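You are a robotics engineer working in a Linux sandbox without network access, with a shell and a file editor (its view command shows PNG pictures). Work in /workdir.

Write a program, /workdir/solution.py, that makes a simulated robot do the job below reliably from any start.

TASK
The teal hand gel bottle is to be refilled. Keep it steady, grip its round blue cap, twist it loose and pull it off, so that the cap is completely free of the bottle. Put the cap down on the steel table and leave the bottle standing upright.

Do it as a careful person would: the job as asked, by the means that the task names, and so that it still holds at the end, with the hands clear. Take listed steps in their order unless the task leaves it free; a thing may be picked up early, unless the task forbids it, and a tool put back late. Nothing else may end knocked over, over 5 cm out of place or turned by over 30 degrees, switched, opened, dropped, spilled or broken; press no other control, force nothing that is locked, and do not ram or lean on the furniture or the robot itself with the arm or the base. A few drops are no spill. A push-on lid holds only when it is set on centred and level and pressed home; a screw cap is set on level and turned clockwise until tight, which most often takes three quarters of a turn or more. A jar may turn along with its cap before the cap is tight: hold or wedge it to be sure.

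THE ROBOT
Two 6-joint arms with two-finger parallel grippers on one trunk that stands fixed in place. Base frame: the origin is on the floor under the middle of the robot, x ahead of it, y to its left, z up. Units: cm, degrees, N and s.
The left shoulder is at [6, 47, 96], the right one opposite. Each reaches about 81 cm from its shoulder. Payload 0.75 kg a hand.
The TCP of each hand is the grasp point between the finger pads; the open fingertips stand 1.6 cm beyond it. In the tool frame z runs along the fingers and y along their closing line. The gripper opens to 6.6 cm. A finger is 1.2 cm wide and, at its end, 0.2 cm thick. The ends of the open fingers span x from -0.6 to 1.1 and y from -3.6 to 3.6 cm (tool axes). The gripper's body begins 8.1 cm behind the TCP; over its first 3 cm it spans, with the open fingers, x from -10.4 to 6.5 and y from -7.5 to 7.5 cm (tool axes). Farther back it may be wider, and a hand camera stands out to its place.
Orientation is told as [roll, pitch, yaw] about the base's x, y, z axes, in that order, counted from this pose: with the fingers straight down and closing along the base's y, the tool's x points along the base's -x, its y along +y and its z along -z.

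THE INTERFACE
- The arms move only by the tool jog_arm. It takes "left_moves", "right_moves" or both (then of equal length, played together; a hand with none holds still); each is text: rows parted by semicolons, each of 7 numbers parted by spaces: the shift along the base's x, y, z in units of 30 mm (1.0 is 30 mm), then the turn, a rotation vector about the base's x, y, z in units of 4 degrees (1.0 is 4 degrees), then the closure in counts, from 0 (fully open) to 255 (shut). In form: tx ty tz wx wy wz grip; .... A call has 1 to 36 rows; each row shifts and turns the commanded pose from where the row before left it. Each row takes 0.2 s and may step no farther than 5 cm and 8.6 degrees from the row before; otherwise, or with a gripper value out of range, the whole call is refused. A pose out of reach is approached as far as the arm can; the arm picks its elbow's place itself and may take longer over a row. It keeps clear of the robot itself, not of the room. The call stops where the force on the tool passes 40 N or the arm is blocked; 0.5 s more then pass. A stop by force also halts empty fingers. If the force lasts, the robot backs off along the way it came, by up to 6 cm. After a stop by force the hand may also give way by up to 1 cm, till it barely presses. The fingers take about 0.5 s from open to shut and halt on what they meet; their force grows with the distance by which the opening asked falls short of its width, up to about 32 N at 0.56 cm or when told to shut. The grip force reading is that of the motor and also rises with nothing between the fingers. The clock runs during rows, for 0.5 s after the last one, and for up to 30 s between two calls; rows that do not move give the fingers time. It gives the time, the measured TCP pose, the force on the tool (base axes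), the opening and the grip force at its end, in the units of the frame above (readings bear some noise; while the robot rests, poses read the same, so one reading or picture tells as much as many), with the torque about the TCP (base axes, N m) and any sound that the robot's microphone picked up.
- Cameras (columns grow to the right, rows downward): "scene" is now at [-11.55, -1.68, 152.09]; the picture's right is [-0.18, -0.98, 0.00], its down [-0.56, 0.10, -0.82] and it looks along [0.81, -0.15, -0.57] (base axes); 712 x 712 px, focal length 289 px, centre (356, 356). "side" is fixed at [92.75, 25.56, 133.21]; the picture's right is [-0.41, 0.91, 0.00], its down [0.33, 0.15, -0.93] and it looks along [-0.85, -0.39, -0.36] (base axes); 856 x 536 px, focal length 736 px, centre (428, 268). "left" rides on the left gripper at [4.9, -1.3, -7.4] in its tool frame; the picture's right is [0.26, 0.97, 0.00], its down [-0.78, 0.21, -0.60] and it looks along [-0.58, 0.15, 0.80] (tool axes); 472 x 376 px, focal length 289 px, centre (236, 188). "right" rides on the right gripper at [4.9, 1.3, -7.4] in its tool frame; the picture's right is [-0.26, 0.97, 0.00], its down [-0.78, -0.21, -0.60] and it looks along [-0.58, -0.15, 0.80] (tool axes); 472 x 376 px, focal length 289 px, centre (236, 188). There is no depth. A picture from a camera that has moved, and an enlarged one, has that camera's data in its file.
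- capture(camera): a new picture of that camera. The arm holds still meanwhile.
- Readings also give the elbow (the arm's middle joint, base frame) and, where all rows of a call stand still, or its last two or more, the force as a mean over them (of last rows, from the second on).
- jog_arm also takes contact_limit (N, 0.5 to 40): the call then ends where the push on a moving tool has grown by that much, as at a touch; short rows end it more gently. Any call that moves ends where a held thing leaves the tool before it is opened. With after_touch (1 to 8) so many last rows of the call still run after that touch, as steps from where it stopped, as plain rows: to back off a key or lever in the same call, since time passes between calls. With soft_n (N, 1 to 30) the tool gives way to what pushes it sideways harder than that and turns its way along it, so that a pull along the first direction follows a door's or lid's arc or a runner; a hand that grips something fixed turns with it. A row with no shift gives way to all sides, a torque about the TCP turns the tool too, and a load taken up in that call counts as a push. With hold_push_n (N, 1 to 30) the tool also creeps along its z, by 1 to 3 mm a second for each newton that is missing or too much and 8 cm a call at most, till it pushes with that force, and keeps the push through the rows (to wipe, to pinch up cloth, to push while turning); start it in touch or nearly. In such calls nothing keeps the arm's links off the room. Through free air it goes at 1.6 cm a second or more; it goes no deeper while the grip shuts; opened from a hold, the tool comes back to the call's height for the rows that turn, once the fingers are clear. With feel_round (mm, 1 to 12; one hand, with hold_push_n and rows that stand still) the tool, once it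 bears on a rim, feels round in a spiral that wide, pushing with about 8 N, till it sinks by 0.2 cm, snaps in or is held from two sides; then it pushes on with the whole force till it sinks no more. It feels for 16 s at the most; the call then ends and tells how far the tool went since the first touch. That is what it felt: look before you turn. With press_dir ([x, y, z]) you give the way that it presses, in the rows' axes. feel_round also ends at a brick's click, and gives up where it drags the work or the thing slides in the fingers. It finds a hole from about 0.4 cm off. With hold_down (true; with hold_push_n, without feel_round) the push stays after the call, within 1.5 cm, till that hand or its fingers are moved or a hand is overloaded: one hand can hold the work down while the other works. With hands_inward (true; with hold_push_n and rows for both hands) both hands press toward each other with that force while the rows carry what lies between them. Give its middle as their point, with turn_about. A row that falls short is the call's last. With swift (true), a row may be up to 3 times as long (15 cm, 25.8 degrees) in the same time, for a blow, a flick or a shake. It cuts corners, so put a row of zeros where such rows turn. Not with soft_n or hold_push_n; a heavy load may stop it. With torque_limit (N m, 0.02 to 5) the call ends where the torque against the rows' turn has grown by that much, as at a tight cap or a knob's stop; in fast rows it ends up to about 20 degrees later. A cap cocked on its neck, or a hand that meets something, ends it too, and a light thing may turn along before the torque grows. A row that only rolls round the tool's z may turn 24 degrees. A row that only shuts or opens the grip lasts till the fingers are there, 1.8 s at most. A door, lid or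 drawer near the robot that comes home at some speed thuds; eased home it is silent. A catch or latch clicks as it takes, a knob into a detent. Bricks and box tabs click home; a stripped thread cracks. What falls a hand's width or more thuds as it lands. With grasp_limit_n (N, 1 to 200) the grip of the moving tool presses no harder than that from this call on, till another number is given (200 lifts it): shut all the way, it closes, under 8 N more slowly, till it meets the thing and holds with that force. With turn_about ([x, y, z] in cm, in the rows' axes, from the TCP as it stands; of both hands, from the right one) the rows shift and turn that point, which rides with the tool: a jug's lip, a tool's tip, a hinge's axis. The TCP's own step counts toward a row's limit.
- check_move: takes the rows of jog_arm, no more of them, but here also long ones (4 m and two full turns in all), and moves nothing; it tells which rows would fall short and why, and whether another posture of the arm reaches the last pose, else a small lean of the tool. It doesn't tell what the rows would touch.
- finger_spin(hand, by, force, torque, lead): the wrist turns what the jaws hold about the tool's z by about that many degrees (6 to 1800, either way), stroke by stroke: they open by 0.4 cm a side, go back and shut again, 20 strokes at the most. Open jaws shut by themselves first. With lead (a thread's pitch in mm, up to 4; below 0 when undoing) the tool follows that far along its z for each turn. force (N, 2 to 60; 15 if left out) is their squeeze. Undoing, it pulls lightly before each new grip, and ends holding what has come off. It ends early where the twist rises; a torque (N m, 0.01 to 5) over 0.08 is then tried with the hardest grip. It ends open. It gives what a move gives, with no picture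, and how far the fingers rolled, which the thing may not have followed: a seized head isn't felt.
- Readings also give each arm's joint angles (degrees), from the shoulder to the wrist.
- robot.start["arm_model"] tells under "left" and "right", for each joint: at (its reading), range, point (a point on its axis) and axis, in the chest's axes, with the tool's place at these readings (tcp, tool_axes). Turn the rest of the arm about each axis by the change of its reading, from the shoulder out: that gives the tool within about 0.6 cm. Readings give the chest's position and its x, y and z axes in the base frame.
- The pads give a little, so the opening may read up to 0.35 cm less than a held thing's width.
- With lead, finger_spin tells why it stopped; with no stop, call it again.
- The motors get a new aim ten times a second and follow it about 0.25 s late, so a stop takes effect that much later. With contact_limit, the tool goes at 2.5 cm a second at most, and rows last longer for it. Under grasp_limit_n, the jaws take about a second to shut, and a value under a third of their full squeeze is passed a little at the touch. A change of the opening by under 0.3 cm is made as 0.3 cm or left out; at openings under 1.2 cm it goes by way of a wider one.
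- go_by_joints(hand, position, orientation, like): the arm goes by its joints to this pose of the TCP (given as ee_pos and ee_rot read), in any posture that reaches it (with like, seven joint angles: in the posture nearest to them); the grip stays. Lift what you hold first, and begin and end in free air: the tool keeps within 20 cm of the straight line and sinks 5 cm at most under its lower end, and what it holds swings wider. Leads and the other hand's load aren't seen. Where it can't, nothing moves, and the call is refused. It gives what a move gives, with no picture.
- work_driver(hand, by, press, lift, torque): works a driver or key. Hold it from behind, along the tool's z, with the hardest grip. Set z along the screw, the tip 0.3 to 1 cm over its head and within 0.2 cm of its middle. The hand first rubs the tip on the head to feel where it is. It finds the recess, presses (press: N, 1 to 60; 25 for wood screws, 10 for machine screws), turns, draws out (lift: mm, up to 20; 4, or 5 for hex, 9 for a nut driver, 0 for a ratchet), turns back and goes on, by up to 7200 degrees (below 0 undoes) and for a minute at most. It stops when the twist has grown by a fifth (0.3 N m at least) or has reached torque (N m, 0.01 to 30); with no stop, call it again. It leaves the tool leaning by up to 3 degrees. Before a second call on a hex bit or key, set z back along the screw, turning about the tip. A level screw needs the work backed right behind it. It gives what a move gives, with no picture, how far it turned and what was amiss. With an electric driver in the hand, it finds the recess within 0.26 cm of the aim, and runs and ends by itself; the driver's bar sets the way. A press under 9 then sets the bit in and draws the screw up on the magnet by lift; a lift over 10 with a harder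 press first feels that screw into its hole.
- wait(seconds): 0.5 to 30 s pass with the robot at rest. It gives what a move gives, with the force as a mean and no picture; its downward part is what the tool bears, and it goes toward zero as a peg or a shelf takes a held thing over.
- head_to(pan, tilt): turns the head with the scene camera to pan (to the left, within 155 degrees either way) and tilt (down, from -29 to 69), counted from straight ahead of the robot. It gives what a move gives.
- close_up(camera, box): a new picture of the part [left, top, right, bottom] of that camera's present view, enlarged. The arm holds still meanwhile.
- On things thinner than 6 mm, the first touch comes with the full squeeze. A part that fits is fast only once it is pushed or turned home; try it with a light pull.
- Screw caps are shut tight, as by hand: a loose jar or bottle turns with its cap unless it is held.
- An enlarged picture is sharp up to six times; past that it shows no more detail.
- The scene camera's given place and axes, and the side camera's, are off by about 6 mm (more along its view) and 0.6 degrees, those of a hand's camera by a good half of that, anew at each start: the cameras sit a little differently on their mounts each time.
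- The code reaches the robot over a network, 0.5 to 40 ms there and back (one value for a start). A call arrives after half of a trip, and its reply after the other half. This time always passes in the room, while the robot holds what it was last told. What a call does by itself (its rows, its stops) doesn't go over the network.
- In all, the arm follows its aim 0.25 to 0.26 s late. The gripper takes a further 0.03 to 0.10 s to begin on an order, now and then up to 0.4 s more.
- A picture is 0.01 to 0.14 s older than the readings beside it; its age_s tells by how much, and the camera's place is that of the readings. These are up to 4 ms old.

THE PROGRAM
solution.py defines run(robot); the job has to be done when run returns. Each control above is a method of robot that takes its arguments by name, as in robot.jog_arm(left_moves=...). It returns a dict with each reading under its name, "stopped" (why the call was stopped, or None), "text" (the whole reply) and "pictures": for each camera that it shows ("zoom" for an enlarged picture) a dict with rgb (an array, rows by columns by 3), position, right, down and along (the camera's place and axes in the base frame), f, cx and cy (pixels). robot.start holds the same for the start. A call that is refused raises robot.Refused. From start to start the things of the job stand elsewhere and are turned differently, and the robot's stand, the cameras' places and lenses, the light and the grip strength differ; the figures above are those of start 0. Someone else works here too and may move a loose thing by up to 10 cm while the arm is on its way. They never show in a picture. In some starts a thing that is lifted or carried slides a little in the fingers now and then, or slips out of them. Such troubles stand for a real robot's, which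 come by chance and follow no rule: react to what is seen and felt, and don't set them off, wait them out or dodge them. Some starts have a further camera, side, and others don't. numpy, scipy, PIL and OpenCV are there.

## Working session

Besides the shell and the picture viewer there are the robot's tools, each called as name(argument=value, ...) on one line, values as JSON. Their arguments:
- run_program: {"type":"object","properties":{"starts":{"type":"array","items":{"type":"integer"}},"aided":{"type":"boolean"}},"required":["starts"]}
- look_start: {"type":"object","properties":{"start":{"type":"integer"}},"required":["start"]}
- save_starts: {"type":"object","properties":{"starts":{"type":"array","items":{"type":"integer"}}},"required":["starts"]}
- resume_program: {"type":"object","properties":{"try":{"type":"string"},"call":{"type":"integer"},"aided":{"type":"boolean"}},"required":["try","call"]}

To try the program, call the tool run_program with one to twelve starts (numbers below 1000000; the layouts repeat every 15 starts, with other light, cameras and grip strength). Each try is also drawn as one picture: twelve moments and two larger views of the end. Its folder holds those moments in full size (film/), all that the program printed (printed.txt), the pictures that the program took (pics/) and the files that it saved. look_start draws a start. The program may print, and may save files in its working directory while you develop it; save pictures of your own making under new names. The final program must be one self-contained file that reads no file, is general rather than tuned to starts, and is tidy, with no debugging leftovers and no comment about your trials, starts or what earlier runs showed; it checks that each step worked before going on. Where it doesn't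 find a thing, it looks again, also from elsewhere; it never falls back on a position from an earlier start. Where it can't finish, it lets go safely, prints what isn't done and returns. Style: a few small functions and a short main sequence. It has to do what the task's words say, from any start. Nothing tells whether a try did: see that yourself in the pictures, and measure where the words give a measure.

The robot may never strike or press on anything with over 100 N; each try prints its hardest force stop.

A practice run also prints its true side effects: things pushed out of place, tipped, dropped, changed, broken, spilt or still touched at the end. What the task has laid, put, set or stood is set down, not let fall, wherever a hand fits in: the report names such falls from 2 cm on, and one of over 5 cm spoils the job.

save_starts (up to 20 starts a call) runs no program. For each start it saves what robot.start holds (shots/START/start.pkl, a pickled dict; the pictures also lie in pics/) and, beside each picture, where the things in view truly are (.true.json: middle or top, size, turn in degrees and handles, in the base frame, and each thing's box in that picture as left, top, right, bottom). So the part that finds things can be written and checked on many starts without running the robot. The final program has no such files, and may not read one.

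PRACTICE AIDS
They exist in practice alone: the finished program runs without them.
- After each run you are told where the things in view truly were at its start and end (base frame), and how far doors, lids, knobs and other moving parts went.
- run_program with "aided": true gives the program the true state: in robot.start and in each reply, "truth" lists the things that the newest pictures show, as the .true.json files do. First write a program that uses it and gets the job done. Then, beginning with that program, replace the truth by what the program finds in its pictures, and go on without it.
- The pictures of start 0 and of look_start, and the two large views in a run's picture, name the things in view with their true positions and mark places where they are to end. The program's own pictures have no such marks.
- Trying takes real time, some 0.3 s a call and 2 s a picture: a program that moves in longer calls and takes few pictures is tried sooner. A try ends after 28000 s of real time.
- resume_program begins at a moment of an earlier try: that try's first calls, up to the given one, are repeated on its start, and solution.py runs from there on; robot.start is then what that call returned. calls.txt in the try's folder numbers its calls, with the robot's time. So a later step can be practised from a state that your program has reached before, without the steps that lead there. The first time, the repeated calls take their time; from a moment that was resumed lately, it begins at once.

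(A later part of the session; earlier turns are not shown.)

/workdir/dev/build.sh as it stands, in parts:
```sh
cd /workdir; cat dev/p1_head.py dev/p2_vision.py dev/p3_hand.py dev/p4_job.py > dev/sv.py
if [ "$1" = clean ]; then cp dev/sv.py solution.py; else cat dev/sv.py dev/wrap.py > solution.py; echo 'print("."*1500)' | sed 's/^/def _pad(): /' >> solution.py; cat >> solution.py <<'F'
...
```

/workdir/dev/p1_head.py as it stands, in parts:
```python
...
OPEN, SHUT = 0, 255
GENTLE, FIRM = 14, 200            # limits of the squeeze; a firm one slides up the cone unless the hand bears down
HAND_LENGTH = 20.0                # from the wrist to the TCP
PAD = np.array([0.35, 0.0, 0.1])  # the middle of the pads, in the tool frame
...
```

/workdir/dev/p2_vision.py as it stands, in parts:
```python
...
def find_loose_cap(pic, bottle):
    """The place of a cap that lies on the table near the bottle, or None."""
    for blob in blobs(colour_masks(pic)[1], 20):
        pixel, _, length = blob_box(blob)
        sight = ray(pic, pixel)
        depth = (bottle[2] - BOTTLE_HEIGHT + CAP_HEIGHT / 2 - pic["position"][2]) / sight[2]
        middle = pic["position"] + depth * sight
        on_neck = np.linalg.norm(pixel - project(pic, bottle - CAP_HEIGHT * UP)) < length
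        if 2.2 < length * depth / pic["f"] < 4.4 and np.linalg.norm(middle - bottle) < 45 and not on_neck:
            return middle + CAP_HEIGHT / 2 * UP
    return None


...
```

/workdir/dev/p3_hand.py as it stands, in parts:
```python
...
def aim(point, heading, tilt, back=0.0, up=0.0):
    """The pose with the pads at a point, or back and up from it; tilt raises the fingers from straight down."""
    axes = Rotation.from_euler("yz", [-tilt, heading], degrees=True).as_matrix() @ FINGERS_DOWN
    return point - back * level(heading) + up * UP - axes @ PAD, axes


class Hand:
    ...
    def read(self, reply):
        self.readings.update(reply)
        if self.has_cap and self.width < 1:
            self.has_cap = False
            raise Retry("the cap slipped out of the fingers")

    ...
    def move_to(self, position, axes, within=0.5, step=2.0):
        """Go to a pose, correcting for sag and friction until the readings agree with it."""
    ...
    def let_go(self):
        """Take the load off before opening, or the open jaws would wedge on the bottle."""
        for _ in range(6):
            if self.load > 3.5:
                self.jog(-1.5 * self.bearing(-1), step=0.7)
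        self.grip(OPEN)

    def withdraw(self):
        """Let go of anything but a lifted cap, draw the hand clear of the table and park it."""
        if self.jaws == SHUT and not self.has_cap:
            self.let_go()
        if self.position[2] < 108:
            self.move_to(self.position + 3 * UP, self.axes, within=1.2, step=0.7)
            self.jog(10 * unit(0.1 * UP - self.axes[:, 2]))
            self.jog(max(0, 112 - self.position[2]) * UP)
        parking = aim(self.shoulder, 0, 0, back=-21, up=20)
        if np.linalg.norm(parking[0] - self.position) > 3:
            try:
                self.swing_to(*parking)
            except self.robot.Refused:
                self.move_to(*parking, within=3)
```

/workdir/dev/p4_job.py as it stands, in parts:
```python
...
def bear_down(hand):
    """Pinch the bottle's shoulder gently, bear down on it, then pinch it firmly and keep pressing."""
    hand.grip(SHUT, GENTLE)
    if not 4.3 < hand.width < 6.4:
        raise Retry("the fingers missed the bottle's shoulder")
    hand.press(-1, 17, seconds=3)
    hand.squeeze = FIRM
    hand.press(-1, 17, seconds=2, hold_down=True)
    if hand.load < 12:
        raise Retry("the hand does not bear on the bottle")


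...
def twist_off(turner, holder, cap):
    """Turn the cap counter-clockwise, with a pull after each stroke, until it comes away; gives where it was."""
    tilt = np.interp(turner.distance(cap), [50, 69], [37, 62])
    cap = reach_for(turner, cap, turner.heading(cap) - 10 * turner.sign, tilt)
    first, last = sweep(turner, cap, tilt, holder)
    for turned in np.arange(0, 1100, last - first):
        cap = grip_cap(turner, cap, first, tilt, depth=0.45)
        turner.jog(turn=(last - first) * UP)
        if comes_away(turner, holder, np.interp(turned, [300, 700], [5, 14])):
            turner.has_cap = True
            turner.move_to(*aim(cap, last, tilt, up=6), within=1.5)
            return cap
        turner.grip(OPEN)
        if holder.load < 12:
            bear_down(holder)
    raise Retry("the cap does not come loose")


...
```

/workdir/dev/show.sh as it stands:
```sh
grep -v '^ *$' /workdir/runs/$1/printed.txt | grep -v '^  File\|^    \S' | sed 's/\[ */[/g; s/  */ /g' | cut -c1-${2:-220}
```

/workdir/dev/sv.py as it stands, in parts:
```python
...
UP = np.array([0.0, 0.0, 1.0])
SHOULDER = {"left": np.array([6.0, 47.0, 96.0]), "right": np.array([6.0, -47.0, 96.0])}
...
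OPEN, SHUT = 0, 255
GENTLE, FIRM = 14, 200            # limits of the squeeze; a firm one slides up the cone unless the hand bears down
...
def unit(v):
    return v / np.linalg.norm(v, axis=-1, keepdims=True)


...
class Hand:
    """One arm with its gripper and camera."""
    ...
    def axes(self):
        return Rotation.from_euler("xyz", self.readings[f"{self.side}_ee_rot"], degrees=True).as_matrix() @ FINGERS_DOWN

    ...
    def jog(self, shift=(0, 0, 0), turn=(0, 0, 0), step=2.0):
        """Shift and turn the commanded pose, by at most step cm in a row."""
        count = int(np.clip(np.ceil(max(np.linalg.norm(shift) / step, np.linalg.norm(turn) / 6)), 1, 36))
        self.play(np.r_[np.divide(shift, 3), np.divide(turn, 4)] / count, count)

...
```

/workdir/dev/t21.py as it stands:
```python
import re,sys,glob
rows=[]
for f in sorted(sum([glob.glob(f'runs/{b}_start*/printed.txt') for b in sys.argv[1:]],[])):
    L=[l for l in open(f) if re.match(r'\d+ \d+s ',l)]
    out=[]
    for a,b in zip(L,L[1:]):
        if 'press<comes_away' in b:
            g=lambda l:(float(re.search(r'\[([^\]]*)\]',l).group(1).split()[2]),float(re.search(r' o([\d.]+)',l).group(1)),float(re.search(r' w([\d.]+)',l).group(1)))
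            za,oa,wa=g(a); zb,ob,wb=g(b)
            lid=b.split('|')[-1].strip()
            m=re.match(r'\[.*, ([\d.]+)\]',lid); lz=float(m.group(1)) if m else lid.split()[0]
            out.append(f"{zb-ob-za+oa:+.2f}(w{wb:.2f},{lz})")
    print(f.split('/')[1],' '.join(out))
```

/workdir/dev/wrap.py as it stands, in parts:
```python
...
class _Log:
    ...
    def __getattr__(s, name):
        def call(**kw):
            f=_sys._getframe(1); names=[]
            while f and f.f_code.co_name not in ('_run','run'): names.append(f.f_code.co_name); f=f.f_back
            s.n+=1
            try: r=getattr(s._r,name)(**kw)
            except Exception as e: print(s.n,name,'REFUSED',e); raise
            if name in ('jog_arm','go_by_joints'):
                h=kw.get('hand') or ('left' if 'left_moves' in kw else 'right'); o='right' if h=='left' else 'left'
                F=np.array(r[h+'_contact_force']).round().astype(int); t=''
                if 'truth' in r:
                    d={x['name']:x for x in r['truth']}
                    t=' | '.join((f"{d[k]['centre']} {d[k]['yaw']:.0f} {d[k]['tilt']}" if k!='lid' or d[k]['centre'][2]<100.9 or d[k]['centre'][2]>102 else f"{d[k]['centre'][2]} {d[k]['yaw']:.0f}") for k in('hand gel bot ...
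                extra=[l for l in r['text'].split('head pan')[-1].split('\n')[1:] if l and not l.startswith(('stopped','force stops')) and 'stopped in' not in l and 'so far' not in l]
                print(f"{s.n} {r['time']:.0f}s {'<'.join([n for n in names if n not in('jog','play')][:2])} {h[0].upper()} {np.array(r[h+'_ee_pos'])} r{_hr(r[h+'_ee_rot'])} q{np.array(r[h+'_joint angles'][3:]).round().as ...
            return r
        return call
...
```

```bash
cd /workdir && bash dev/show.sh 028_start55 200 | grep -E '^(6[5-9]|7[0-9]|8[0-9]|9[0-2]) |Trying'; for s in 50 52; do bash dev/show.sh 028_start$s 200 | grep -A3 'let_go'; done
```

```text
65 91s twist_off<work R [47.28 -17.72 102.29] r[85 39 -1] q[86 38 63 -76] F[-17 -8 -5] w2.83 o98.96 w5.68 F24 [47.6, -18.1, 95.8] 122 0 | 102.0 70
66 96s press<comes_away R [47.31 -17.57 107.23] r[85 39 0] q[76 36 72 -69] F[-4 -1 -9] w2.83 o98.97 w5.68 F24 [47.6, -18.1, 95.8] 122 0 | [47.5, -18.0, 107.0] 70 4
67 96s move_to<twist_off R [47.34 -17.39 109.5 ] r[85 39 0] q[72 35 75 -66] F[-7 -4 -9] w2.83 o98.97 w5.68 F23 [47.6, -18.1, 95.8] 122 0 | [47.5, -17.8, 109.2] 70 4
68 97s let_go<withdraw L [47.29 -17.37 98.99] r[-57 92 0] q[53 0 -21 0] F[-2 0 17] w5.68 o109.58 w2.83 F-9 [47.6, -18.1, 95.8] 122 0 | [47.5, -17.8, 109.3] 70 4
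69 98s let_go<withdraw L [47.29 -17.43 99.02] r[-57 90 0] q[53 0 -18 0] F[-8 8 13] w5.68 o109.62 w2.83 F-7 [47.6, -18.1, 95.8] 122 0 | [47.5, -17.8, 109.3] 70 4
70 100s let_go<withdraw L [47.3 -17.47 99.02] r[-57 89 0] q[52 0 -16 0] F[-6 6 8] w5.66 o109.68 w2.83 F-7 [47.6, -18.1, 95.8] 122 0 | [47.5, -17.8, 109.4] 70 4
71 101s let_go<withdraw L [47.34 -17.6 99.22] r[-57 88 0] q[52 1 -14 -1] F[-6 8 6] w5.46 o109.73 w2.83 F-6 [47.6, -18.1, 95.8] 122 0 | [47.5, -17.8, 109.4] 70 4
72 103s let_go<withdraw L [47.46 -17.65 100.22] r[-57 87 0] q[50 1 -11 -1] F[-6 8 4] w4.34 o109.77 w2.83 F-5 [47.6, -17.9, 95.8] 121 0 | [47.5, -17.7, 109.5] 70 4
73 105s let_go<withdraw L [47.54 -17.8 101.26] r[-57 87 0] q[48 1 -9 0] F[7 -12 5] w3.28 o109.81 w2.83 F-3 [47.6, -18.0, 95.8] 122 0 | [47.5, -17.7, 109.5] 70 4
74 106s grip<let_go L [47.63 -17.69 100.96] r[-57 86 0] q[49 -1 -8 1] F[-2 1 3] w6.55 o109.85 w2.83 F-3 [47.6, -18.0, 95.8] 122 0 | [47.5, -17.7, 109.5] 70 4
75 108s move_to<withdraw L [47.8 -17.7 101.32] r[-57 84 0] q[47 -1 -4 1] F[-7 9 -6] w6.55 o109.87 w2.83 F-3 [47.6, -18.0, 95.8] 122 0 | [47.5, -17.7, 109.5] 70 4
76 109s move_to<withdraw L [48.06 -17.77 102.83] r[-57 83 0] q[44 -2 0 2] F[-1 4 -8] w6.55 o109.89 w2.83 F-2 [47.6, -18.0, 95.8] 122 0 | [47.5, -17.7, 109.5] 70 4
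77 110s move_to<withdraw L [47.73 -17.85 104.07] r[-57 83 0] q[43 -3 1 3] F[7 -15 -6] w6.55 o109.90 w2.83 F-1 [47.6, -18.0, 95.8] 122 0 | [47.5, -17.7, 109.6] 70 4
78 110s withdraw<work L [47.67 -17.73 104.32] r[-57 83 0] q[44 -4 1 4] F[18 -35 -2] w6.55 o109.91 w2.83 F-2 [47.6, -18.0, 95.8] 122 0 | [47.5, -17.7, 109.6] 70 4
79 112s withdraw<work L [46.72 -18.23 113.56] r[-58 84 1] q[21 -1 20 0] F[-18 28 -11] w6.58 o110.25 w2.83 F2 [47.6, -18.0, 95.8] 122 0 | [47.6, -17.8, 109.9] 70 4
80 113s swing_to<withdraw L [47.94 -17.16 109.94] r[-57 76 0] q[24 0 26 0] F[6 -8 4] w6.55 o110.48 w2.83 F4 [47.6, -18.0, 95.8] 122 0 | [47.8, -17.9, 110.2] 69 4 STOP stopped (left hand): the force on
Trying again: the left arm was stopped on its way.
81 go_by_joints REFUSED it found no way there; nothing moved
82 117s move_to<withdraw R [27.4 -46.72 116.58] r[1 1 0] q[93 0 111 0] F[7 2 2] w2.83 o110.53 w6.55 F-5 [47.6, -18.0, 95.8] 122 0 | [26.9, -46.5, 116.1] -16 40
83 118s swing_to<withdraw L [51.02 -13.12 107.38] r[-53 67 0] q[29 0 33 0] F[-21 23 -8] w6.55 o116.58 w2.83 F-3 [47.6, -18.0, 95.8] 122 0 | [26.8, -46.5, 116.1] -17 41 STOP stopped (left hand): the fo
Trying again: the left arm was stopped on its way.
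84 120s move_to<withdraw L [50.88 -13.5 109.2 ] r[-53 68 0] q[15 0 41 0] F[-8 10 -2] w6.55 o116.59 w2.83 F-2 [47.6, -18.0, 95.8] 122 0 | [26.8, -46.5, 116.1] -17 41
85 121s move_to<withdraw L [51.12 -13.45 107.75] r[-53 66 0] q[12 0 43 0] F[4 -6 -6] w6.55 o116.59 w2.83 F-3 [47.6, -18.0, 95.8] 122 0 | [26.8, -46.5, 116.1] -17 41
86 122s move_to<withdraw L [51.16 -13.44 107.53] r[-53 66 0] q[13 0 43 0] F[4 -6 -5] w6.55 o116.59 w2.83 F-3 [47.6, -18.0, 95.8] 122 0 | [26.8, -46.5, 116.1] -17 41
87 122s move_to<withdraw L [51.03 -13.27 107.94] r[-53 65 0] q[14 0 43 0] F[-1 -1 -7] w6.55 o116.60 w2.83 F-3 [47.6, -18.0, 95.8] 122 0 | [26.8, -46.5, 116.1] -17 41
88 123s move_to<withdraw L [50.91 -13.09 109.22] r[-53 66 0] q[12 0 44 0] F[2 -4 -7] w6.55 o116.60 w2.83 F-2 [47.6, -18.0, 95.8] 122 0 | [26.8, -46.5, 116.1] -17 41
89 125s withdraw<clear_hands L [45.85 -6.22 114.52] r[-53 66 0] q[60 0 28 0] F[16 -22 8] w6.55 o116.61 w2.83 F-2 [47.6, -18.0, 95.8] 122 0 | [26.8, -46.5, 116.1] -17 41
90 126s withdraw<clear_hands L [45.81 -6.18 114.38] r[-53 66 0] q[61 1 28 -1] F[15 -23 6] w6.55 o116.61 w2.83 F-2 [47.6, -18.0, 95.8] 122 0 | [26.8, -46.5, 116.1] -17 41
91 128s swing_to<withdraw L [27.98 46.93 115.63] r[0 1 0] q[94 0 110 0] F[11 -1 8] w6.55 o116.61 w2.83 F-0 [47.6, -18.0, 95.8] 122 0 | [26.8, -46.5, 116.1] -17 41
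69 102s let_go<withdraw R [51.33 2.47 98.92] r[71 86 -1] q[81 -56 -40 46] F[-3 0 17] w5.15 o110.06 w2.79 F-8 [51.3, 2.8, 95.8] -24 0 | [52.0, 3.3, 109.4] -51 3
70 103s let_go<withdraw R [51.31 2.46 98.98] r[71 84 0] q[81 -59 -39 48] F[-3 3 12] w5.11 o110.13 w2.79 F-8 [51.3, 2.7, 95.8] -24 0 | [52.0, 3.4, 109.4] -51 3
71 104s let_go<withdraw R [51.34 2.5 99.01] r[71 83 0] q[80 -62 -38 52] F[-5 -2 7] w5.07 o110.18 w2.79 F-7 [51.4, 2.7, 95.8] -24 0 | [52.0, 3.4, 109.5] -51 3
72 106s let_go<withdraw R [51.55 2.55 99.51] r[71 82 1] q[79 -64 -36 55] F[2 3 4] w4.51 o110.25 w2.79 F-5 [51.5, 2.7, 95.8] -23 0 | [52.0, 3.4, 109.6] -51 3
73 108s let_go<withdraw R [51.71 2.52 100.75] r[71 82 1] q[78 -68 -36 59] F[0 2 3] w3.23 o110.30 w2.79 F-5 [51.6, 2.5, 95.8] -19 0 | [52.0, 3.4, 109.6] -51 3
74 109s grip<let_go R [51.74 2.53 101.29] r[71 82 1] q[78 -68 -35 59] F[2 0 2] w6.59 o110.33 w2.79 F-3 [51.7, 2.5, 95.8] -19 0 | [52.1, 3.4, 109.6] -51 3
75 111s move_to<withdraw R [52.14 2.24 100.78] r[70 79 2] q[77 -74 -34 66] F[1 0 -8] w6.59 o110.36 w2.79 F-4 [51.7, 2.5, 95.8] -19 0 | [52.1, 3.4, 109.7] -50 3
76 112s move_to<withdraw R [52.05 2.5 104.18] r[70 79 2] q[74 -82 -32 75] F[2 1 -8] w6.59 o110.40 w2.79 F-4 [51.7, 2.5, 95.8] -19 0 | [52.1, 3.4, 109.7] -50 3
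77 114s withdraw<work R [49.09 -6.27 108.52] r[70 80 2] q[94 -80 -39 71] F[14 11 -3] w6.59 o110.43 w2.79 F-3 [51.7, 2.5, 95.8] -19 0 | [52.1, 3.4, 109.7] -50 3
75 111s let_go<withdraw R [44.98 12.62 97.94] r[59 89 -1] q[75 -5 -29 3] F[-7 -1 17] w4.85 o106.15 w2.81 F-9 [44.6, 12.4, 95.8] 45 0 | [44.0, 12.8, 105.4] 9 4
76 112s let_go<withdraw R [45.02 12.6 97.98] r[58 87 -1] q[75 -5 -26 4] F[-7 -1 13] w4.85 o106.21 w2.81 F-8 [44.7, 12.3, 95.8] 45 0 | [44.0, 12.8, 105.5] 9 4
77 114s let_go<withdraw R [45.11 12.5 97.99] r[58 86 0] q[75 -5 -24 4] F[-8 -3 8] w4.85 o106.29 w2.81 F-9 [44.7, 12.2, 95.8] 44 1 | [44.0, 12.8, 105.5] 9 4
78 115s let_go<withdraw R [45.23 12.4 98.04] r[58 84 0] q[75 -6 -22 5] F[-7 -1 4] w4.83 o106.33 w2.81 F-8 [44.9, 12.1, 95.9] 44 1 | [44.0, 12.7, 105.6] 9 4
79 116s let_go<withdraw R [45.93 12.12 98.85] r[57 83 0] q[74 -5 -19 5] F[0 4 7] w4.05 o106.42 w2.81 F-6 [45.5, 11.7, 95.8] 46 0 | [44.0, 12.7, 105.7] 9 4
80 118s let_go<withdraw R [46.18 12.07 100.25] r[57 83 0] q[73 -7 -17 6] F[-1 1 4] w2.51 o106.51 w2.81 F-6 [45.6, 11.5, 95.8] 43 1 | [44.0, 12.7, 105.8] 8 4
81 119s grip<let_go R [46.59 11.75 100.19] r[57 83 0] q[73 -6 -17 6] F[2 2 3] w6.59 o106.54 w2.81 F-6 [45.7, 11.5, 95.8] 43 0 | [44.0, 12.7, 105.8] 8 4
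82 121s move_to<withdraw R [46.6 11.75 99.55] r[57 80 0] q[72 -8 -13 8] F[-2 -2 -9] w6.59 o106.61 w2.81 F-5 [45.7, 11.5, 95.8] 43 0 | [44.0, 12.7, 105.8] 8 4
83 123s move_to<withdraw R [46.77 11.99 102.73] r[57 79 0] q[69 -14 -7 13] F[-2 -3 -11] w6.59 o106.66 w2.81 F-3 [45.7, 11.5, 95.8] 43 0 | [44.0, 12.7, 105.9] 8 4
84 124s withdraw<work R [41.56 4.36 107.63] r[57 81 0] q[95 -8 -14 8] F[11 17 0] w6.59 o106.91 w2.81 F-2 [45.7, 11.5, 95.8] 43 0 | [43.9, 12.4, 106.2] 8 7
```

```bash
cd /workdir && grep -E '^(77|78|79|80) ' runs/028_start55/printed.txt; sed -n 76,82p runs/028_start55/calls.txt; cat > dev/exp1.py <<'E'


def run(robot):
    robot=_Log(robot)
    readings=dict(robot.start)
    h=Hand.__new__(Hand); h.robot,h.side,h.readings,h.shoulder,h.sign,h.has_cap=robot,'left',readings,SHOULDER['left'],1,False
    h.jaws,h.squeeze=OPEN,FIRM
    print(readings['left_gripper_width'],readings['left_ee_pos'],readings['left_joint angles'])
    h.jog(10 * unit(0.1 * UP - h.axes[:, 2]))
    print(readings['text'])
    print(' '*3000)
E
cat dev/sv.py dev/wrap.py dev/exp1.py > solution.py
```

```text
77 110s move_to<withdraw L [ 47.73 -17.85 104.07] r[-57  83   0] q[43 -3  1  3] F[  7 -15  -6] w6.55 o109.90 w2.83 F-1 [47.6, -18.0, 95.8] 122 0 | [47.5, -17.7, 109.6] 70 4
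78 110s withdraw<work L [ 47.67 -17.73 104.32] r[-57  83   0] q[44 -4  1  4] F[ 18 -35  -2] w6.55 o109.91 w2.83 F-2 [47.6, -18.0, 95.8] 122 0 | [47.5, -17.7, 109.6] 70 4
79 112s withdraw<work L [ 46.72 -18.23 113.56] r[-58  84   1] q[21 -1 20  0] F[-18  28 -11] w6.58 o110.25 w2.83 F2 [47.6, -18.0, 95.8] 122 0 | [47.6, -17.8, 109.9] 70 4
80 113s swing_to<withdraw L [ 47.94 -17.16 109.94] r[-57  76   0] q[24  0 26  0] F[ 6 -8  4] w6.55 o110.48 w2.83 F4 [47.6, -18.0, 95.8] 122 0 | [47.8, -17.9, 110.2] 69 4 STOP stopped (left hand): the force on the tool passed its limit at 47 N (the readings are from after the stop); the commanded pose is now the measured one
76 108.9 s jog_arm
77 109.8 s jog_arm
78 110.5 s jog_arm
79 112.0 s jog_arm
80 113.1 s go_by_joints
81 117.4 s jog_arm
82 118.5 s go_by_joints
```

resume_program(try="028_start55", call=77, aided=true)

```text
start 55: the program ran to its end; ended at 110 s after 1 calls; force stops 0; side effects: teal bottle/cap is still touched; picture: runs/029_start55/film.png
truly, at the start (base frame, cm): hand gel bottle middle [48.3, -17.9, 95.8], turned 123.0 degrees; lid middle [48.3, -17.9, 101.1], turned 123.0 degrees; purple mug middle [31.1, -62.9, 94.6], turned -152.0 degrees
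truly, at the end (base frame, cm): hand gel bottle middle [47.6, -18.0, 95.8], turned 122.0 degrees; lid middle [47.5, -17.7, 109.6], turned 70.0 degrees; water bottle cap middle [68.2, 1.2, 90.7], turned -90.0 degrees
```

```bash
cd /workdir && bash dev/show.sh 029_start55 330
```

```text
6.55 [47.71, -17.85, 104.06] [57.3, 52.6, 0.0, 43.3, -3.1, 1.0, 3.1]
1 110s L [47.66 -17.75 104.33] r[-57 83 0] q[44 -4 1 4] F[17 -34 -1] w6.55 o109.90 w2.83 F-2 [47.6, -18.0, 95.8] 122 0 | [47.5, -17.7, 109.6] 70 4
time: 110.5
left_ee_pos: [47.66, -17.75, 104.33]
left_ee_rot: [-0.2, -83.2, -57.0]
left_contact_force: [16.9, -34.1, -0.8]
left_torque: [0.37, 0.15, 0.04]
left_gripper_width: 6.55
left_grasp_force: 0.0
left_joint angles: [57.2, 52.0, 0.0, 43.9, -3.6, 0.9, 3.6]
left_elbow: [20.8, 24.01, 109.78]
left hand out of reach, approached as far as the arm can: row 1 (row 1: the arm is stretched; short by 1.9 cm and 0.0 degrees)
right_ee_pos: [47.29, -17.28, 109.9]
right_ee_rot: [-1.0, -39.5, 85.8]
right_contact_force: [0.4, -0.3, -2.1]
right_torque: [0.16, -0.11, -0.07]
right_gripper_width: 2.83
right_grasp_force: 32.6
right_joint angles: [23.1, 15.1, 0.0, 71.2, 35.1, 75.1, -65.9]
right_elbow: [18.5, -41.69, 123.38]
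left joints allow a turn about the tool's z of: [320.0, -200.0]
chest position: [-0.01, -0.0, 96.0]
chest axes: [[1.0, 0.0, 0.0], [0.0, 1.0, 0.0], [0.0, 0.0, 1.0]]
head pan, tilt: [0.0, 46.0]
```

```bash
cd /workdir && python3 - <<'E'
def sub(path, old, new):
    s=open(path).read(); assert s.count(old)==1,(path,old,s.count(old)); open(path,'w').write(s.replace(old,new))
P1,P2,P3,P4=('dev/p1_head.py','dev/p2_vision.py','dev/p3_hand.py','dev/p4_job.py')
sub(P1,'''GENTLE, FIRM = 14, 200            # limits of the squeeze; a firm one slides up the cone unless the hand bears down
''','''GENTLE, SNUG, FIRM = 14, 24, 200  # limits of the squeeze; too hard a one climbs up the bottle's shoulder
''')
sub(P4,"    hand.squeeze = FIRM\n","    hand.squeeze = SNUG\n")
sub(P4,"then pinch it firmly and keep pressing","then pinch it harder and keep pressing")
sub(P4,"turner.move_to(*aim(cap, last, tilt, up=6), within=1.5)","turner.move_to(*aim(cap, last, tilt, back=5, up=11), within=2)")
sub(P3,'''        for _ in range(6):
            if self.load > 3.5:''','''        self.squeeze = GENTLE
        for _ in range(6):
            if self.load > 3.5:''')
sub(P3,'''            self.jog(10 * unit(0.1 * UP - self.axes[:, 2]))
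''','''            self.move_to(self.position + 11 * unit(0.1 * UP - self.axes[:, 2]), self.axes, within=3)
''')
sub(P2,'''        if 2.2 < length * depth / pic["f"] < 4.4 and np.linalg.norm(middle - bottle) < 45 and not on_neck:
''','''        nearby = np.linalg.norm(middle - bottle) < 45 and middle[0] > 15
        if 2.2 < length * depth / pic["f"] < 4.4 and nearby and not on_neck:
''')
s=open('dev/wrap.py').read()
s=s.replace("""extra=[l for l in r['text'].split('head pan')[-1].split('\\n')[1:] if l and not l.startswith(('stopped','force stops')) and 'stopped in' not in l and 'so far' not in l]""",
"""extra=[l for l in r['text'].split('head pan')[-1].split('\\n')[1:] if l and not l.startswith(('stopped','force stops')) and 'stopped in' not in l and 'so far' not in l]+['SHORT '+l.split('can:')[-1] for l in r['text'].split('\\n') if 'out of reach' in l]""")
open('dev/wrap.py','w').write(s)
E
grep -c SHORT dev/wrap.py; bash dev/build.sh
cat > dev/dig.sh <<'E'
cd /workdir; python3 dev/t21.py $1; grep -c 'Done' runs/$1_start*/printed.txt | grep -v ':1'; grep 'Not done\|Trying\|STOP\|heard\|SHORT\|REFUSED\|None' runs/$1_start*/printed.txt | sed 's/runs.//; s/.printed.txt//; s/  */ /g' | cut -c1-${2:-300}
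for d in $(ls -d runs/$1_start* | sort -V); do echo -n "$(basename $d) "; grep 'bear_down\|let_go' $d/printed.txt | sed -E 's/.*\[ *[-0-9.]+ +[-0-9.]+ +([0-9.]+) *\] r.* F\[.* (-?[0-9]+)\] w([0-9.]+) o.*/\1 F\2 w\3/' | sed -n '1p;3p;4p;$p' | tr '\n' '|'; echo; done
E
```

```text
1
```

run_program(starts=[55,52,50,56,57,58,59,60,61,62,63,64], aided=true)

```text
start 55: the program ran to its end; ended at 131 s after 89 calls; force stops 0; side effects: none; picture: runs/030_start55/film.png
truly, at the start (base frame, cm): hand gel bottle middle [48.3, -17.9, 95.8], turned 123.0 degrees; lid middle [48.3, -17.9, 101.1], turned 123.0 degrees; purple mug middle [31.1, -62.9, 94.6], turned -152.0 degrees
truly, at the end (base frame, cm): hand gel bottle middle [47.7, -18.1, 95.8], turned 123.0 degrees; purple mug middle [31.1, -62.9, 94.6], turned -152.0 degrees; lid middle [53.0, -31.0, 90.8], turned 0.0 degrees

start 52: the program ran to its end; ended at 134 s after 89 calls; force stops 0; side effects: none; picture: runs/030_start52/film.png
truly, at the start (base frame, cm): hand gel bottle middle [46.1, 11.5, 95.8], turned 48.0 degrees; lid middle [46.1, 11.5, 101.1], turned 47.0 degrees; water bottle cap middle [47.4, 42.0, 90.7], turned -45.0 degrees
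truly, at the end (base frame, cm): hand gel bottle middle [45.4, 11.5, 95.8], turned 42.0 degrees; water bottle cap middle [47.4, 42.0, 90.7], turned -45.0 degrees; lid middle [51.4, 25.1, 90.8], turned -50.0 degrees

start 50: the program ran to its end; ended at 137 s after 91 calls; force stops 0; side effects: none; picture: runs/030_start50/film.png
truly, at the start (base frame, cm): hand gel bottle middle [52.0, 2.2, 95.8], turned -26.0 degrees; lid middle [52.0, 2.2, 101.1], turned -26.0 degrees
truly, at the end (base frame, cm): hand gel bottle middle [51.7, 2.5, 95.8], turned -24.0 degrees; water bottle cap middle [54.4, 42.0, 90.7], turned -45.0 degrees

start 56: the program ran to its end; ended at 129 s after 85 calls; force stops 0; side effects: none; picture: runs/030_start56/film.png
truly, at the start (base frame, cm): hand gel bottle middle [51.0, 1.8, 95.8], turned -75.0 degrees; lid middle [51.0, 1.8, 101.1], turned -75.0 degrees; water bottle cap middle [47.4, 42.0, 90.7], turned -45.0 degrees
truly, at the end (base frame, cm): hand gel bottle middle [50.1, 2.4, 95.8], turned -76.0 degrees; water bottle cap middle [47.4, 42.0, 90.7], turned -45.0 degrees; lid middle [44.2, 13.1, 90.8], turned -173.0 degrees

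start 57: the program ran to its end; ended at 153 s after 103 calls; force stops 0; side effects: none; picture: runs/030_start57/film.png
truly, at the start (base frame, cm): hand gel bottle middle [55.2, -12.6, 95.8], turned -55.0 degrees; lid middle [55.2, -12.6, 101.1], turned -55.0 degrees
truly, at the end (base frame, cm): hand gel bottle middle [54.5, -13.0, 95.8], turned -57.0 degrees; water bottle cap middle [47.4, 42.0, 90.7], turned -45.0 degrees

start 58: the program ran to its end; ended at 138 s after 89 calls; force stops 0; side effects: none; picture: runs/030_start58/film.png
truly, at the start (base frame, cm): hand gel bottle middle [48.4, -16.9, 95.8], turned -135.0 degrees; water bottle cap middle [43.8, 45.5, 90.7], turned -45.0 degrees; lid middle [48.4, -16.9, 101.1], turned -135.0 degrees; purple mug middle [65.1, -35.4, 94.6], turned -107.0 degrees; water bottle middle [72.4, 58.8, 100.6], turned -53.0 degrees
truly, at the end (base frame, cm): hand gel bottle middle [47.9, -17.2, 95.8], turned -131.0 degrees; water bottle cap middle [43.8, 45.5, 90.7], turned -45.0 degrees

start 59: the program ran to its end; ended at 155 s after 108 calls; force stops 0; side effects: none; picture: runs/030_start59/film.png
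truly, at the start (base frame, cm): hand gel bottle middle [52.4, 1.2, 95.8], turned 160.0 degrees; lid middle [52.4, 1.2, 101.1], turned 160.0 degrees; water bottle cap middle [47.4, 42.0, 90.7], turned -45.0 degrees; purple mug middle [64.2, -27.2, 94.6], turned -107.0 degrees
truly, at the end (base frame, cm): hand gel bottle middle [52.2, 1.4, 95.8], turned 160.0 degrees; water bottle cap middle [47.4, 42.0, 90.7], turned -45.0 degrees

start 60: the program ran to its end; ended at 129 s after 81 calls; force stops 0; side effects: none; picture: runs/030_start60/film.png
truly, at the start (base frame, cm): hand gel bottle middle [50.4, -4.3, 95.8], turned -51.0 degrees; lid middle [50.4, -4.3, 101.1], turned -51.0 degrees; water bottle cap middle [43.8, 45.5, 90.7], turned -45.0 degrees
truly, at the end (base frame, cm): hand gel bottle middle [49.9, -4.6, 95.8], turned -53.0 degrees; water bottle cap middle [43.8, 45.5, 90.7], turned -45.0 degrees

start 61: the program ran to its end; ended at 129 s after 85 calls; force stops 0; side effects: none; picture: runs/030_start61/film.png
truly, at the start (base frame, cm): hand gel bottle middle [48.5, -0.7, 95.8], turned 96.0 degrees; lid middle [48.5, -0.7, 101.1], turned 96.0 degrees; water bottle cap middle [47.4, 42.0, 90.7], turned -45.0 degrees
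truly, at the end (base frame, cm): hand gel bottle middle [48.3, -0.8, 95.8], turned 95.0 degrees; water bottle cap middle [47.4, 42.0, 90.7], turned -45.0 degrees

start 62: the program ran to its end; ended at 115 s after 71 calls; force stops 0; side effects: none; picture: runs/030_start62/film.png
truly, at the start (base frame, cm): hand gel bottle middle [41.2, 5.5, 95.8], turned 165.0 degrees; lid middle [41.2, 5.5, 101.1], turned 165.0 degrees; water bottle cap middle [47.4, 42.0, 90.7], turned -45.0 degrees; purple mug middle [62.4, -25.4, 94.6], turned -107.0 degrees
truly, at the end (base frame, cm): hand gel bottle middle [41.1, 5.5, 95.8], turned 166.0 degrees; water bottle cap middle [47.4, 42.0, 90.7], turned -45.0 degrees; lid middle [46.0, 16.4, 90.8], turned 71.0 degrees

start 63: the program ran to its end; ended at 117 s after 71 calls; force stops 0; side effects: none; picture: runs/030_start63/film.png
truly, at the start (base frame, cm): hand gel bottle middle [39.8, 9.0, 95.8], turned -107.0 degrees; lid middle [39.8, 9.0, 101.1], turned -107.0 degrees; water bottle cap middle [47.4, 42.0, 90.7], turned -45.0 degrees
truly, at the end (base frame, cm): hand gel bottle middle [39.5, 9.1, 95.8], turned -106.0 degrees; water bottle cap middle [47.4, 42.0, 90.7], turned -45.0 degrees; lid middle [48.5, 20.7, 90.8], turned 162.0 degrees

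start 64: the program ran to its end; ended at 115 s after 71 calls; force stops 0; side effects: none; picture: runs/030_start64/film.png
truly, at the start (base frame, cm): hand gel bottle middle [32.3, 3.3, 95.8], turned 58.0 degrees; lid middle [32.3, 3.3, 101.1], turned 58.0 degrees; purple mug middle [54.8, -17.8, 94.6], turned -107.0 degrees; water bottle cap middle [43.8, 45.5, 90.7], turned -45.0 degrees
truly, at the end (base frame, cm): hand gel bottle middle [32.4, 3.3, 95.8], turned 57.0 degrees; water bottle cap middle [43.8, 45.5, 90.7], turned -45.0 degrees; lid middle [42.3, 13.3, 90.8], turned -40.0 degrees
```

```bash
cd /workdir; bash dev/dig.sh 030
```

```text
030_start50 +0.09(w2.80,101.3) +0.09(w2.74,101.3) +0.06(w2.77,101.4) +0.09(w2.79,101.5) +3.32(w2.74,104.7)
030_start52 +0.05(w2.81,101.2) -0.01(w2.79,101.4) +0.10(w2.81,101.5) +0.97(w2.79,102.3) +3.38(w2.79,105.7)
030_start55 +0.04(w2.80,101.2) +0.01(w2.80,101.3) +0.05(w2.83,101.4) +0.02(w2.80,101.4) +5.08(w2.80,107.2)
030_start56 +0.03(w2.75,101.3) +0.01(w2.81,101.4) +0.04(w2.77,101.4) +2.72(w2.75,104.1)
030_start57 -0.04(w2.75,101.2) +0.01(w2.79,101.3) +0.03(w2.81,101.3) +0.02(w2.81,101.4) +0.05(w2.79,101.5) +3.97(w2.83,105.7)
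030_start58 -0.02(w2.75,101.2) +0.06(w2.79,101.3) +0.03(w2.82,101.4) +0.03(w2.86,101.4) +4.01(w2.82,105.5)
030_start59 +0.01(w2.79,101.3) +0.04(w2.79,101.3) +0.02(w2.79,101.4) -0.02(w2.79,101.4) +0.05(w2.79,101.5) +4.30(w2.82,105.9)
030_start60 +0.06(w2.77,101.3) +0.04(w2.74,101.4) +0.03(w2.77,101.5) +2.94(w2.77,104.4)
030_start61 +0.12(w2.74,101.3) +0.09(w2.77,101.4) +0.13(w2.77,101.5) +2.77(w2.77,104.2)
030_start62 +0.03(w2.79,101.3) +0.06(w2.79,101.4) +3.19(w2.82,104.7)
030_start63 +0.05(w2.82,101.3) +0.04(w2.82,101.4) +3.99(w2.83,105.4)
030_start64 +0.03(w2.82,101.3) +0.02(w2.79,101.4) +3.79(w2.82,105.2)
030_start61:6 go_by_joints REFUSED it found no way there; nothing moved
030_start61:Trying again: it found no way there; nothing moved.
030_start50 98.84 F6 w5.42|98.9 F23 w5.28|98.87 F16 w5.31|98.89 F2 w6.58|
030_start52 97.56 F3 w5.43|97.62 F22 w5.34|97.58 F16 w5.40|97.64 F0 w6.59|
030_start55 99.32 F4 w5.52|99.3 F22 w5.43|99.27 F17 w5.43|99.27 F0 w6.61|
030_start56 99.08 F4 w5.51|99.01 F21 w5.51|99. F15 w5.45|99.1 F0 w6.57|
030_start57 98.33 F3 w5.61|98.36 F21 w5.52|98.4 F17 w5.43|98.52 F0 w6.60|
030_start58 98.37 F2 w5.61|98.36 F21 w5.51|98.36 F16 w5.47|98.5 F1 w6.60|
030_start59 97.77 F5 w5.46|97.79 F21 w5.34|97.87 F15 w5.34|97.69 F0 w6.60|
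030_start60 98.75 F5 w5.67|98.85 F24 w5.53|98.86 F16 w5.55|99.04 F1 w6.60|
030_start61 98.88 F5 w5.14|98.87 F21 w5.11|98.9 F14 w5.00|98.82 F-1 w6.59|
030_start62 98.87 F3 w5.40|98.83 F22 w5.40|98.85 F15 w5.34|99.07 F0 w6.60|
030_start63 98.82 F5 w5.82|98.8 F23 w5.75|98.8 F15 w5.79|98.83 F-1 w6.60|
030_start64 98.67 F5 w5.52|98.85 F26 w5.34|98.88 F15 w5.25|98.69 F0 w6.60|
```

```bash
cd /workdir && cat dev/build.sh && cat dev/p1_head.py dev/p2_vision.py
```

```text
cd /workdir; cat dev/p1_head.py dev/p2_vision.py dev/p3_hand.py dev/p4_job.py > dev/sv.py
if [ "$1" = clean ]; then cp dev/sv.py solution.py; else cat dev/sv.py dev/wrap.py > solution.py; echo 'print("."*1500)' | sed 's/^/def _pad(): /' >> solution.py; cat >> solution.py <<'F'
_run2=run
def run(robot):
    try: _run2(robot)
    finally: print(' '*3000)
F
fi
python3 -c "import solution"
"""Unscrew the blue cap of the teal gel bottle and put it down on the table.

The bottle is wider than the jaws, so the farther hand comes in level, pinches the bottle's conical
shoulder and bears down on it. The nearer hand takes the cap at a slant and swings round the
bottle's axis, stroke by stroke, until a light pull lifts the cap off. Each hand measures the cap
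with its own camera, so the errors of its readings cancel. Units: cm, degrees and N.
"""
from collections import namedtuple

import cv2
import numpy as np
from scipy import ndimage
from scipy.optimize import least_squares
from scipy.spatial.transform import Rotation

UP = np.array([0.0, 0.0, 1.0])
SHOULDER = {"left": np.array([6.0, 47.0, 96.0]), "right": np.array([6.0, -47.0, 96.0])}
FINGERS_DOWN = np.diag([-1.0, 1.0, -1.0])
OPEN, SHUT = 0, 255
GENTLE, SNUG, FIRM = 14, 24, 200  # limits of the squeeze; too hard a one climbs up the bottle's shoulder
HAND_LENGTH = 20.0                # from the wrist to the TCP
PAD = np.array([0.35, 0.0, 0.1])  # the middle of the pads, in the tool frame
EASY_SPAN = 54.0                  # from shoulder to wrist; a straighter arm trips the force stop
HANDS_APART = 82.0                # the least angle between the two hands, seen from above
TABLE_TILT = 40.0                 # at this tilt the hand's camera stays off the table
ATTEMPTS = 8

# Outlines as (radius, height) rings. The bottle and the cap are both placed by the middle of the cap's top.
BODY = np.array([(3.4, -11.9), (3.55, -11.4), (3.55, -5.9), (3.39, -5.22), (1.4, -1.81)])
CAP = np.array([(1.5, -1.5), (1.5, -0.12), (1.46, 0.0)])
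BOTTLE_HEIGHT, CAP_HEIGHT = 11.9, 1.6
# Outline of an open fingertip as its hand's camera sees it, in the tool frame.
FINGER_EDGE = np.array([(1.3, 4.76, -1.02), (0.92, 3.26, 1.48), (-0.2, 3.34, 1.6), (-0.65, 3.34, -0.9)])

CELL = 0.5
GRID = np.stack(np.meshgrid(np.arange(0, 90, CELL), np.arange(-70, 70, CELL), indexing="ij"), -1)

Scene = namedtuple("Scene", "bottle cap capped room")


class Retry(Exception):
    """A step did not work as planned."""


# ---------------------------------------------------------------- seeing

def unit(v):
    return v / np.linalg.norm(v, axis=-1, keepdims=True)


def project(pic, points):
    d = points - pic["position"]
    flat = np.stack([d @ pic["right"], d @ pic["down"]], -1) / np.maximum(d @ pic["along"], 0.5)[..., None]
    return flat * pic["f"] + (pic["cx"], pic["cy"])


def ray(pic, pixel):
    """The line of sight through a pixel, scaled to a depth of 1."""
    u, v = (np.asarray(pixel) - (pic["cx"], pic["cy"])) / pic["f"]
    return pic["along"] + u * pic["right"] + v * pic["down"]


def sample(image, pixels):
    return cv2.remap(image.astype(np.float32), pixels.astype(np.float32), None, cv2.INTER_LINEAR,
                     borderMode=cv2.BORDER_REPLICATE)


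def blur(image, sigma=1.0):
    return cv2.GaussianBlur(image.astype(np.float32), (0, 0), sigma)


def colour_masks(pic):
    """Masks of the teal of the bottle and the blue of the cap."""
    r, g, b = blur(pic["rgb"], 0.8).transpose(2, 0, 1)
    blue = (b - np.maximum(r, g) > 0.22 * b + 6) & (g - r < 0.4 * (b - r)) & (r - g < 0.12 * (b - g))
    teal = (np.minimum(g, b) - r > 0.21 * np.maximum(g, b) + 5) & ~blue
    blue = cv2.morphologyEx(blue.astype(np.uint8), cv2.MORPH_CLOSE, np.ones((7, 7)))
    return ndimage.binary_opening(teal), ndimage.binary_opening(blue)


def blobs(mask, least):
    """The connected parts of a mask, largest first."""
    labels = ndimage.label(mask)[0]
    sizes = np.bincount(labels.ravel())
    return [labels == k for k in np.argsort(-sizes) if k and sizes[k] >= least]


def blob_box(blob):
    """The middle pixel of a blob, and its width and length."""
    pixel, size, _ = cv2.minAreaRect(np.argwhere(blob)[:, ::-1].astype(np.float32))
    return pixel, min(size) + 1, max(size) + 1


def silhouette(pic, profile, top):
    """Points on the visible outline of an upright round part (from its top), their pixels and normals."""
    angle = np.linspace(0, 2 * np.pi, 60, endpoint=False)
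    rings = np.concatenate([np.c_[r * np.cos(angle), r * np.sin(angle), z + 0 * angle] for r, z in profile])
    hull = cv2.convexHull(project(pic, top + rings).astype(np.float32), returnPoints=False)[:, 0]
    hull = np.r_[hull, hull[0]]
    run = np.r_[0, np.linalg.norm(np.diff(rings[hull], axis=0), axis=1).cumsum()]
    points = np.stack([np.interp(np.arange(0, run[-1], 0.15), run, c) for c in rings[hull].T], 1)
    pixels = project(pic, top + points)
    normals = unit(np.roll(pixels, -1, 0) - np.roll(pixels, 1, 0))[:, ::-1] * (1, -1)
    far_foot = (points[:, 2] < profile[0, 1] + 0.01) & (points[:, :2] @ (top - pic["position"])[:2] > 0)
    return points[~far_foot], pixels[~far_foot], normals[~far_foot]


def find_edges(image, mask, pixels, normals, reach):
    """Along each normal, the sharpest step out of the mask, and whether there is a clear one."""
    line = pixels[:, None] + np.arange(-reach - 6, reach + 6.1, 0.5)[:, None] * normals[:, None]
    colour, inside = sample(image, line), sample(mask, line)
    step = np.linalg.norm(colour[:, 14:-10] - colour[:, 10:-14], axis=2)
    step *= np.maximum(inside[:, :-24], inside[:, 6:-18]) * (1 - inside[:, 20:-4])
    rows, best = np.arange(len(line)), step.argmax(1)
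    edges = line[rows, best + 12]
    in_view = ((edges > 3) & (edges < np.array(mask.shape[::-1]) - 4)).all(1)
    return edges, in_view & (step[rows, best] > 15)


def fit_outline(pic, mask, profile, top):
    """Refine the place of a round part by its edges; also gives the share of its outline that fits."""
    image = blur(pic["rgb"])
    scale = pic["f"] / np.linalg.norm(top - pic["position"])

    def misses(top):
        return ((project(pic, top + points) - edges) * normals).sum(1)

    for reach in np.maximum(3, profile[0, 0] * scale * np.array([0.5, 0.35, 0.25, 0.15, 0.1, 0.05, 0.05])):
        points, pixels, normals = silhouette(pic, profile, top)
        edges, clear = find_edges(image, mask, pixels, normals, int(reach))
        if clear.sum() < 15:
            return top, 0.0
        top = least_squares(lambda x: misses(x)[clear], top, loss="cauchy", f_scale=reach / 4, max_nfev=10).x
    return top, np.mean(clear & (abs(misses(top)) < 1.0 + 0.03 * scale))


def find_bottle(pic):
    """The place of the bottle, if the picture shows it standing upright."""
    teal = colour_masks(pic)[0]
    for blob in blobs(teal, 200)[:5]:
        pixel, width, _ = blob_box(blob)
        middle = pic["position"] + ray(pic, pixel) * 2 * BODY[:, 0].max() * pic["f"] / width
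        top, share = fit_outline(pic, teal, BODY, middle + 0.58 * BOTTLE_HEIGHT * UP)
        if share > 0.6 and min(np.linalg.norm(top - shoulder) for shoulder in SHOULDER.values()) < 85:
            return top
    return None


def find_cap(pic, expected, within):
    """The place of the cap in a close view, if it is near where it was expected."""
    for blob in blobs(colour_masks(pic)[1], 150)[:4]:
        solid = ndimage.binary_opening(blob, iterations=int(np.sqrt(blob.sum()) / 12))  # without the neck's ring
        if solid.any():
            pixel, _, length = blob_box(solid)
            sight = ray(pic, pixel) * 2 * CAP[0, 0] * pic["f"] / length
            guesses = pic["position"] + np.outer((0.92, 1.0, 1.1), sight) + CAP_HEIGHT / 2 * UP
            top, share = max((fit_outline(pic, solid, CAP, guess) for guess in guesses), key=lambda fit: fit[1])
            if share > 0.45 and np.linalg.norm(top - expected) < within:
                return top
    return None


def find_loose_cap(pic, bottle):
    """The place of a cap that lies on the table near the bottle, or None."""
    for blob in blobs(colour_masks(pic)[1], 20):
        pixel, _, length = blob_box(blob)
        sight = ray(pic, pixel)
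        depth = (bottle[2] - BOTTLE_HEIGHT + CAP_HEIGHT / 2 - pic["position"][2]) / sight[2]
        middle = pic["position"] + depth * sight
        on_neck = np.linalg.norm(pixel - project(pic, bottle - CAP_HEIGHT * UP)) < length
        nearby = np.linalg.norm(middle - bottle) < 45 and middle[0] > 15
        if 2.2 < length * depth / pic["f"] < 4.4 and nearby and not on_neck:
            return middle + CAP_HEIGHT / 2 * UP
    return None


def camera_offset(pic, position, axes):
    """How far a hand's camera sits from its given place (tool frame), by its view of the open fingers."""
    t = np.linspace(0.08, 0.92, 10)[:, None]
    points, ahead = [], []
    for side in (-1, 1):
        corners = FINGER_EDGE * (1, side, 1)
        for a, b in zip(corners, corners[1:]):
            points.append(a + t * (b - a))
            ahead.append(points[-1] + 0.01 * side * (b - a))
    points, ahead = (position + np.concatenate(p) @ axes.T for p in (points, ahead))
    normals = unit(project(pic, ahead) - project(pic, points))[:, ::-1] * (-1, 1)
    light = blur(np.log(pic["rgb"].max(2) + 20.0))
    best = np.zeros(3)
    for step, gap in ((0.1, 3.0), (0.02, 1.0)):
        offsets = best + step * (np.indices((25, 25, 25)).reshape(3, -1).T - 12)
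        pixels = project(pic, points - (offsets @ axes.T)[:, None])
        contrast = sample(light, pixels + gap * normals) - sample(light, pixels - gap * normals)
        score = np.tanh(2 * contrast).mean(1)
        best = offsets[score.argmax()]
    return best, score.max()


def sharp_edges(pic, ignore):
    """A mask of outlines in the picture; it leaves out the scratches and soft glare of steel."""
    light = np.log(pic["rgb"].mean(2, dtype=np.float32) + 15)
    edges = np.zeros(light.shape, bool)
    for image, weak, strong in ((cv2.medianBlur(light, 5), 0.02, 0.06), (light, 0.06, 0.09)):
        sharp = np.hypot(*np.gradient(blur(image, 0.6) - blur(image, 4))) * ~ignore
        edges |= ndimage.binary_propagation(sharp > strong, np.ones((3, 3)), sharp > weak)
    edges[[0, -1]] = edges[:, [0, -1]] = True
    return edges


def free_table(pic, bottle):
    """For each point of GRID, how far the bare top that the bottle stands on goes on around it."""
    hidden = np.zeros(pic["rgb"].shape[:2], np.uint8)
    for profile in (BODY, CAP):
        cv2.fillConvexPoly(hidden, silhouette(pic, profile + (1.5, 0), bottle)[1].astype(np.int32), 1)
    hidden = cv2.dilate(hidden, np.ones((9, 9))) > 0
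    pixels = project(pic, np.insert(GRID, 2, bottle[2] - BOTTLE_HEIGHT, axis=2))
    edges, hidden = sample(sharp_edges(pic, hidden), pixels) > 0.3, sample(hidden, pixels) > 0
    edges[[0, -1]] = edges[:, [0, -1]] = True
    labels = ndimage.label(ndimage.distance_transform_edt(~edges & ~hidden, CELL) > 2.5)[0]
    around = labels[np.linalg.norm(GRID - bottle[:2], axis=2) < 14]
    table = (labels > 0) & (labels == np.bincount(around, around > 0).argmax())
    table = ndimage.distance_transform_edt(~table, CELL) <= 2.5
    footprint = np.linalg.norm(GRID - bottle[:2], axis=2) < BODY[:, 0].max()
    table = ndimage.distance_transform_edt(~(table | footprint), CELL) <= 8
    table = (ndimage.distance_transform_edt(table, CELL) > 8) & ~edges
    return ndimage.distance_transform_edt(table, CELL) * ~hidden
```

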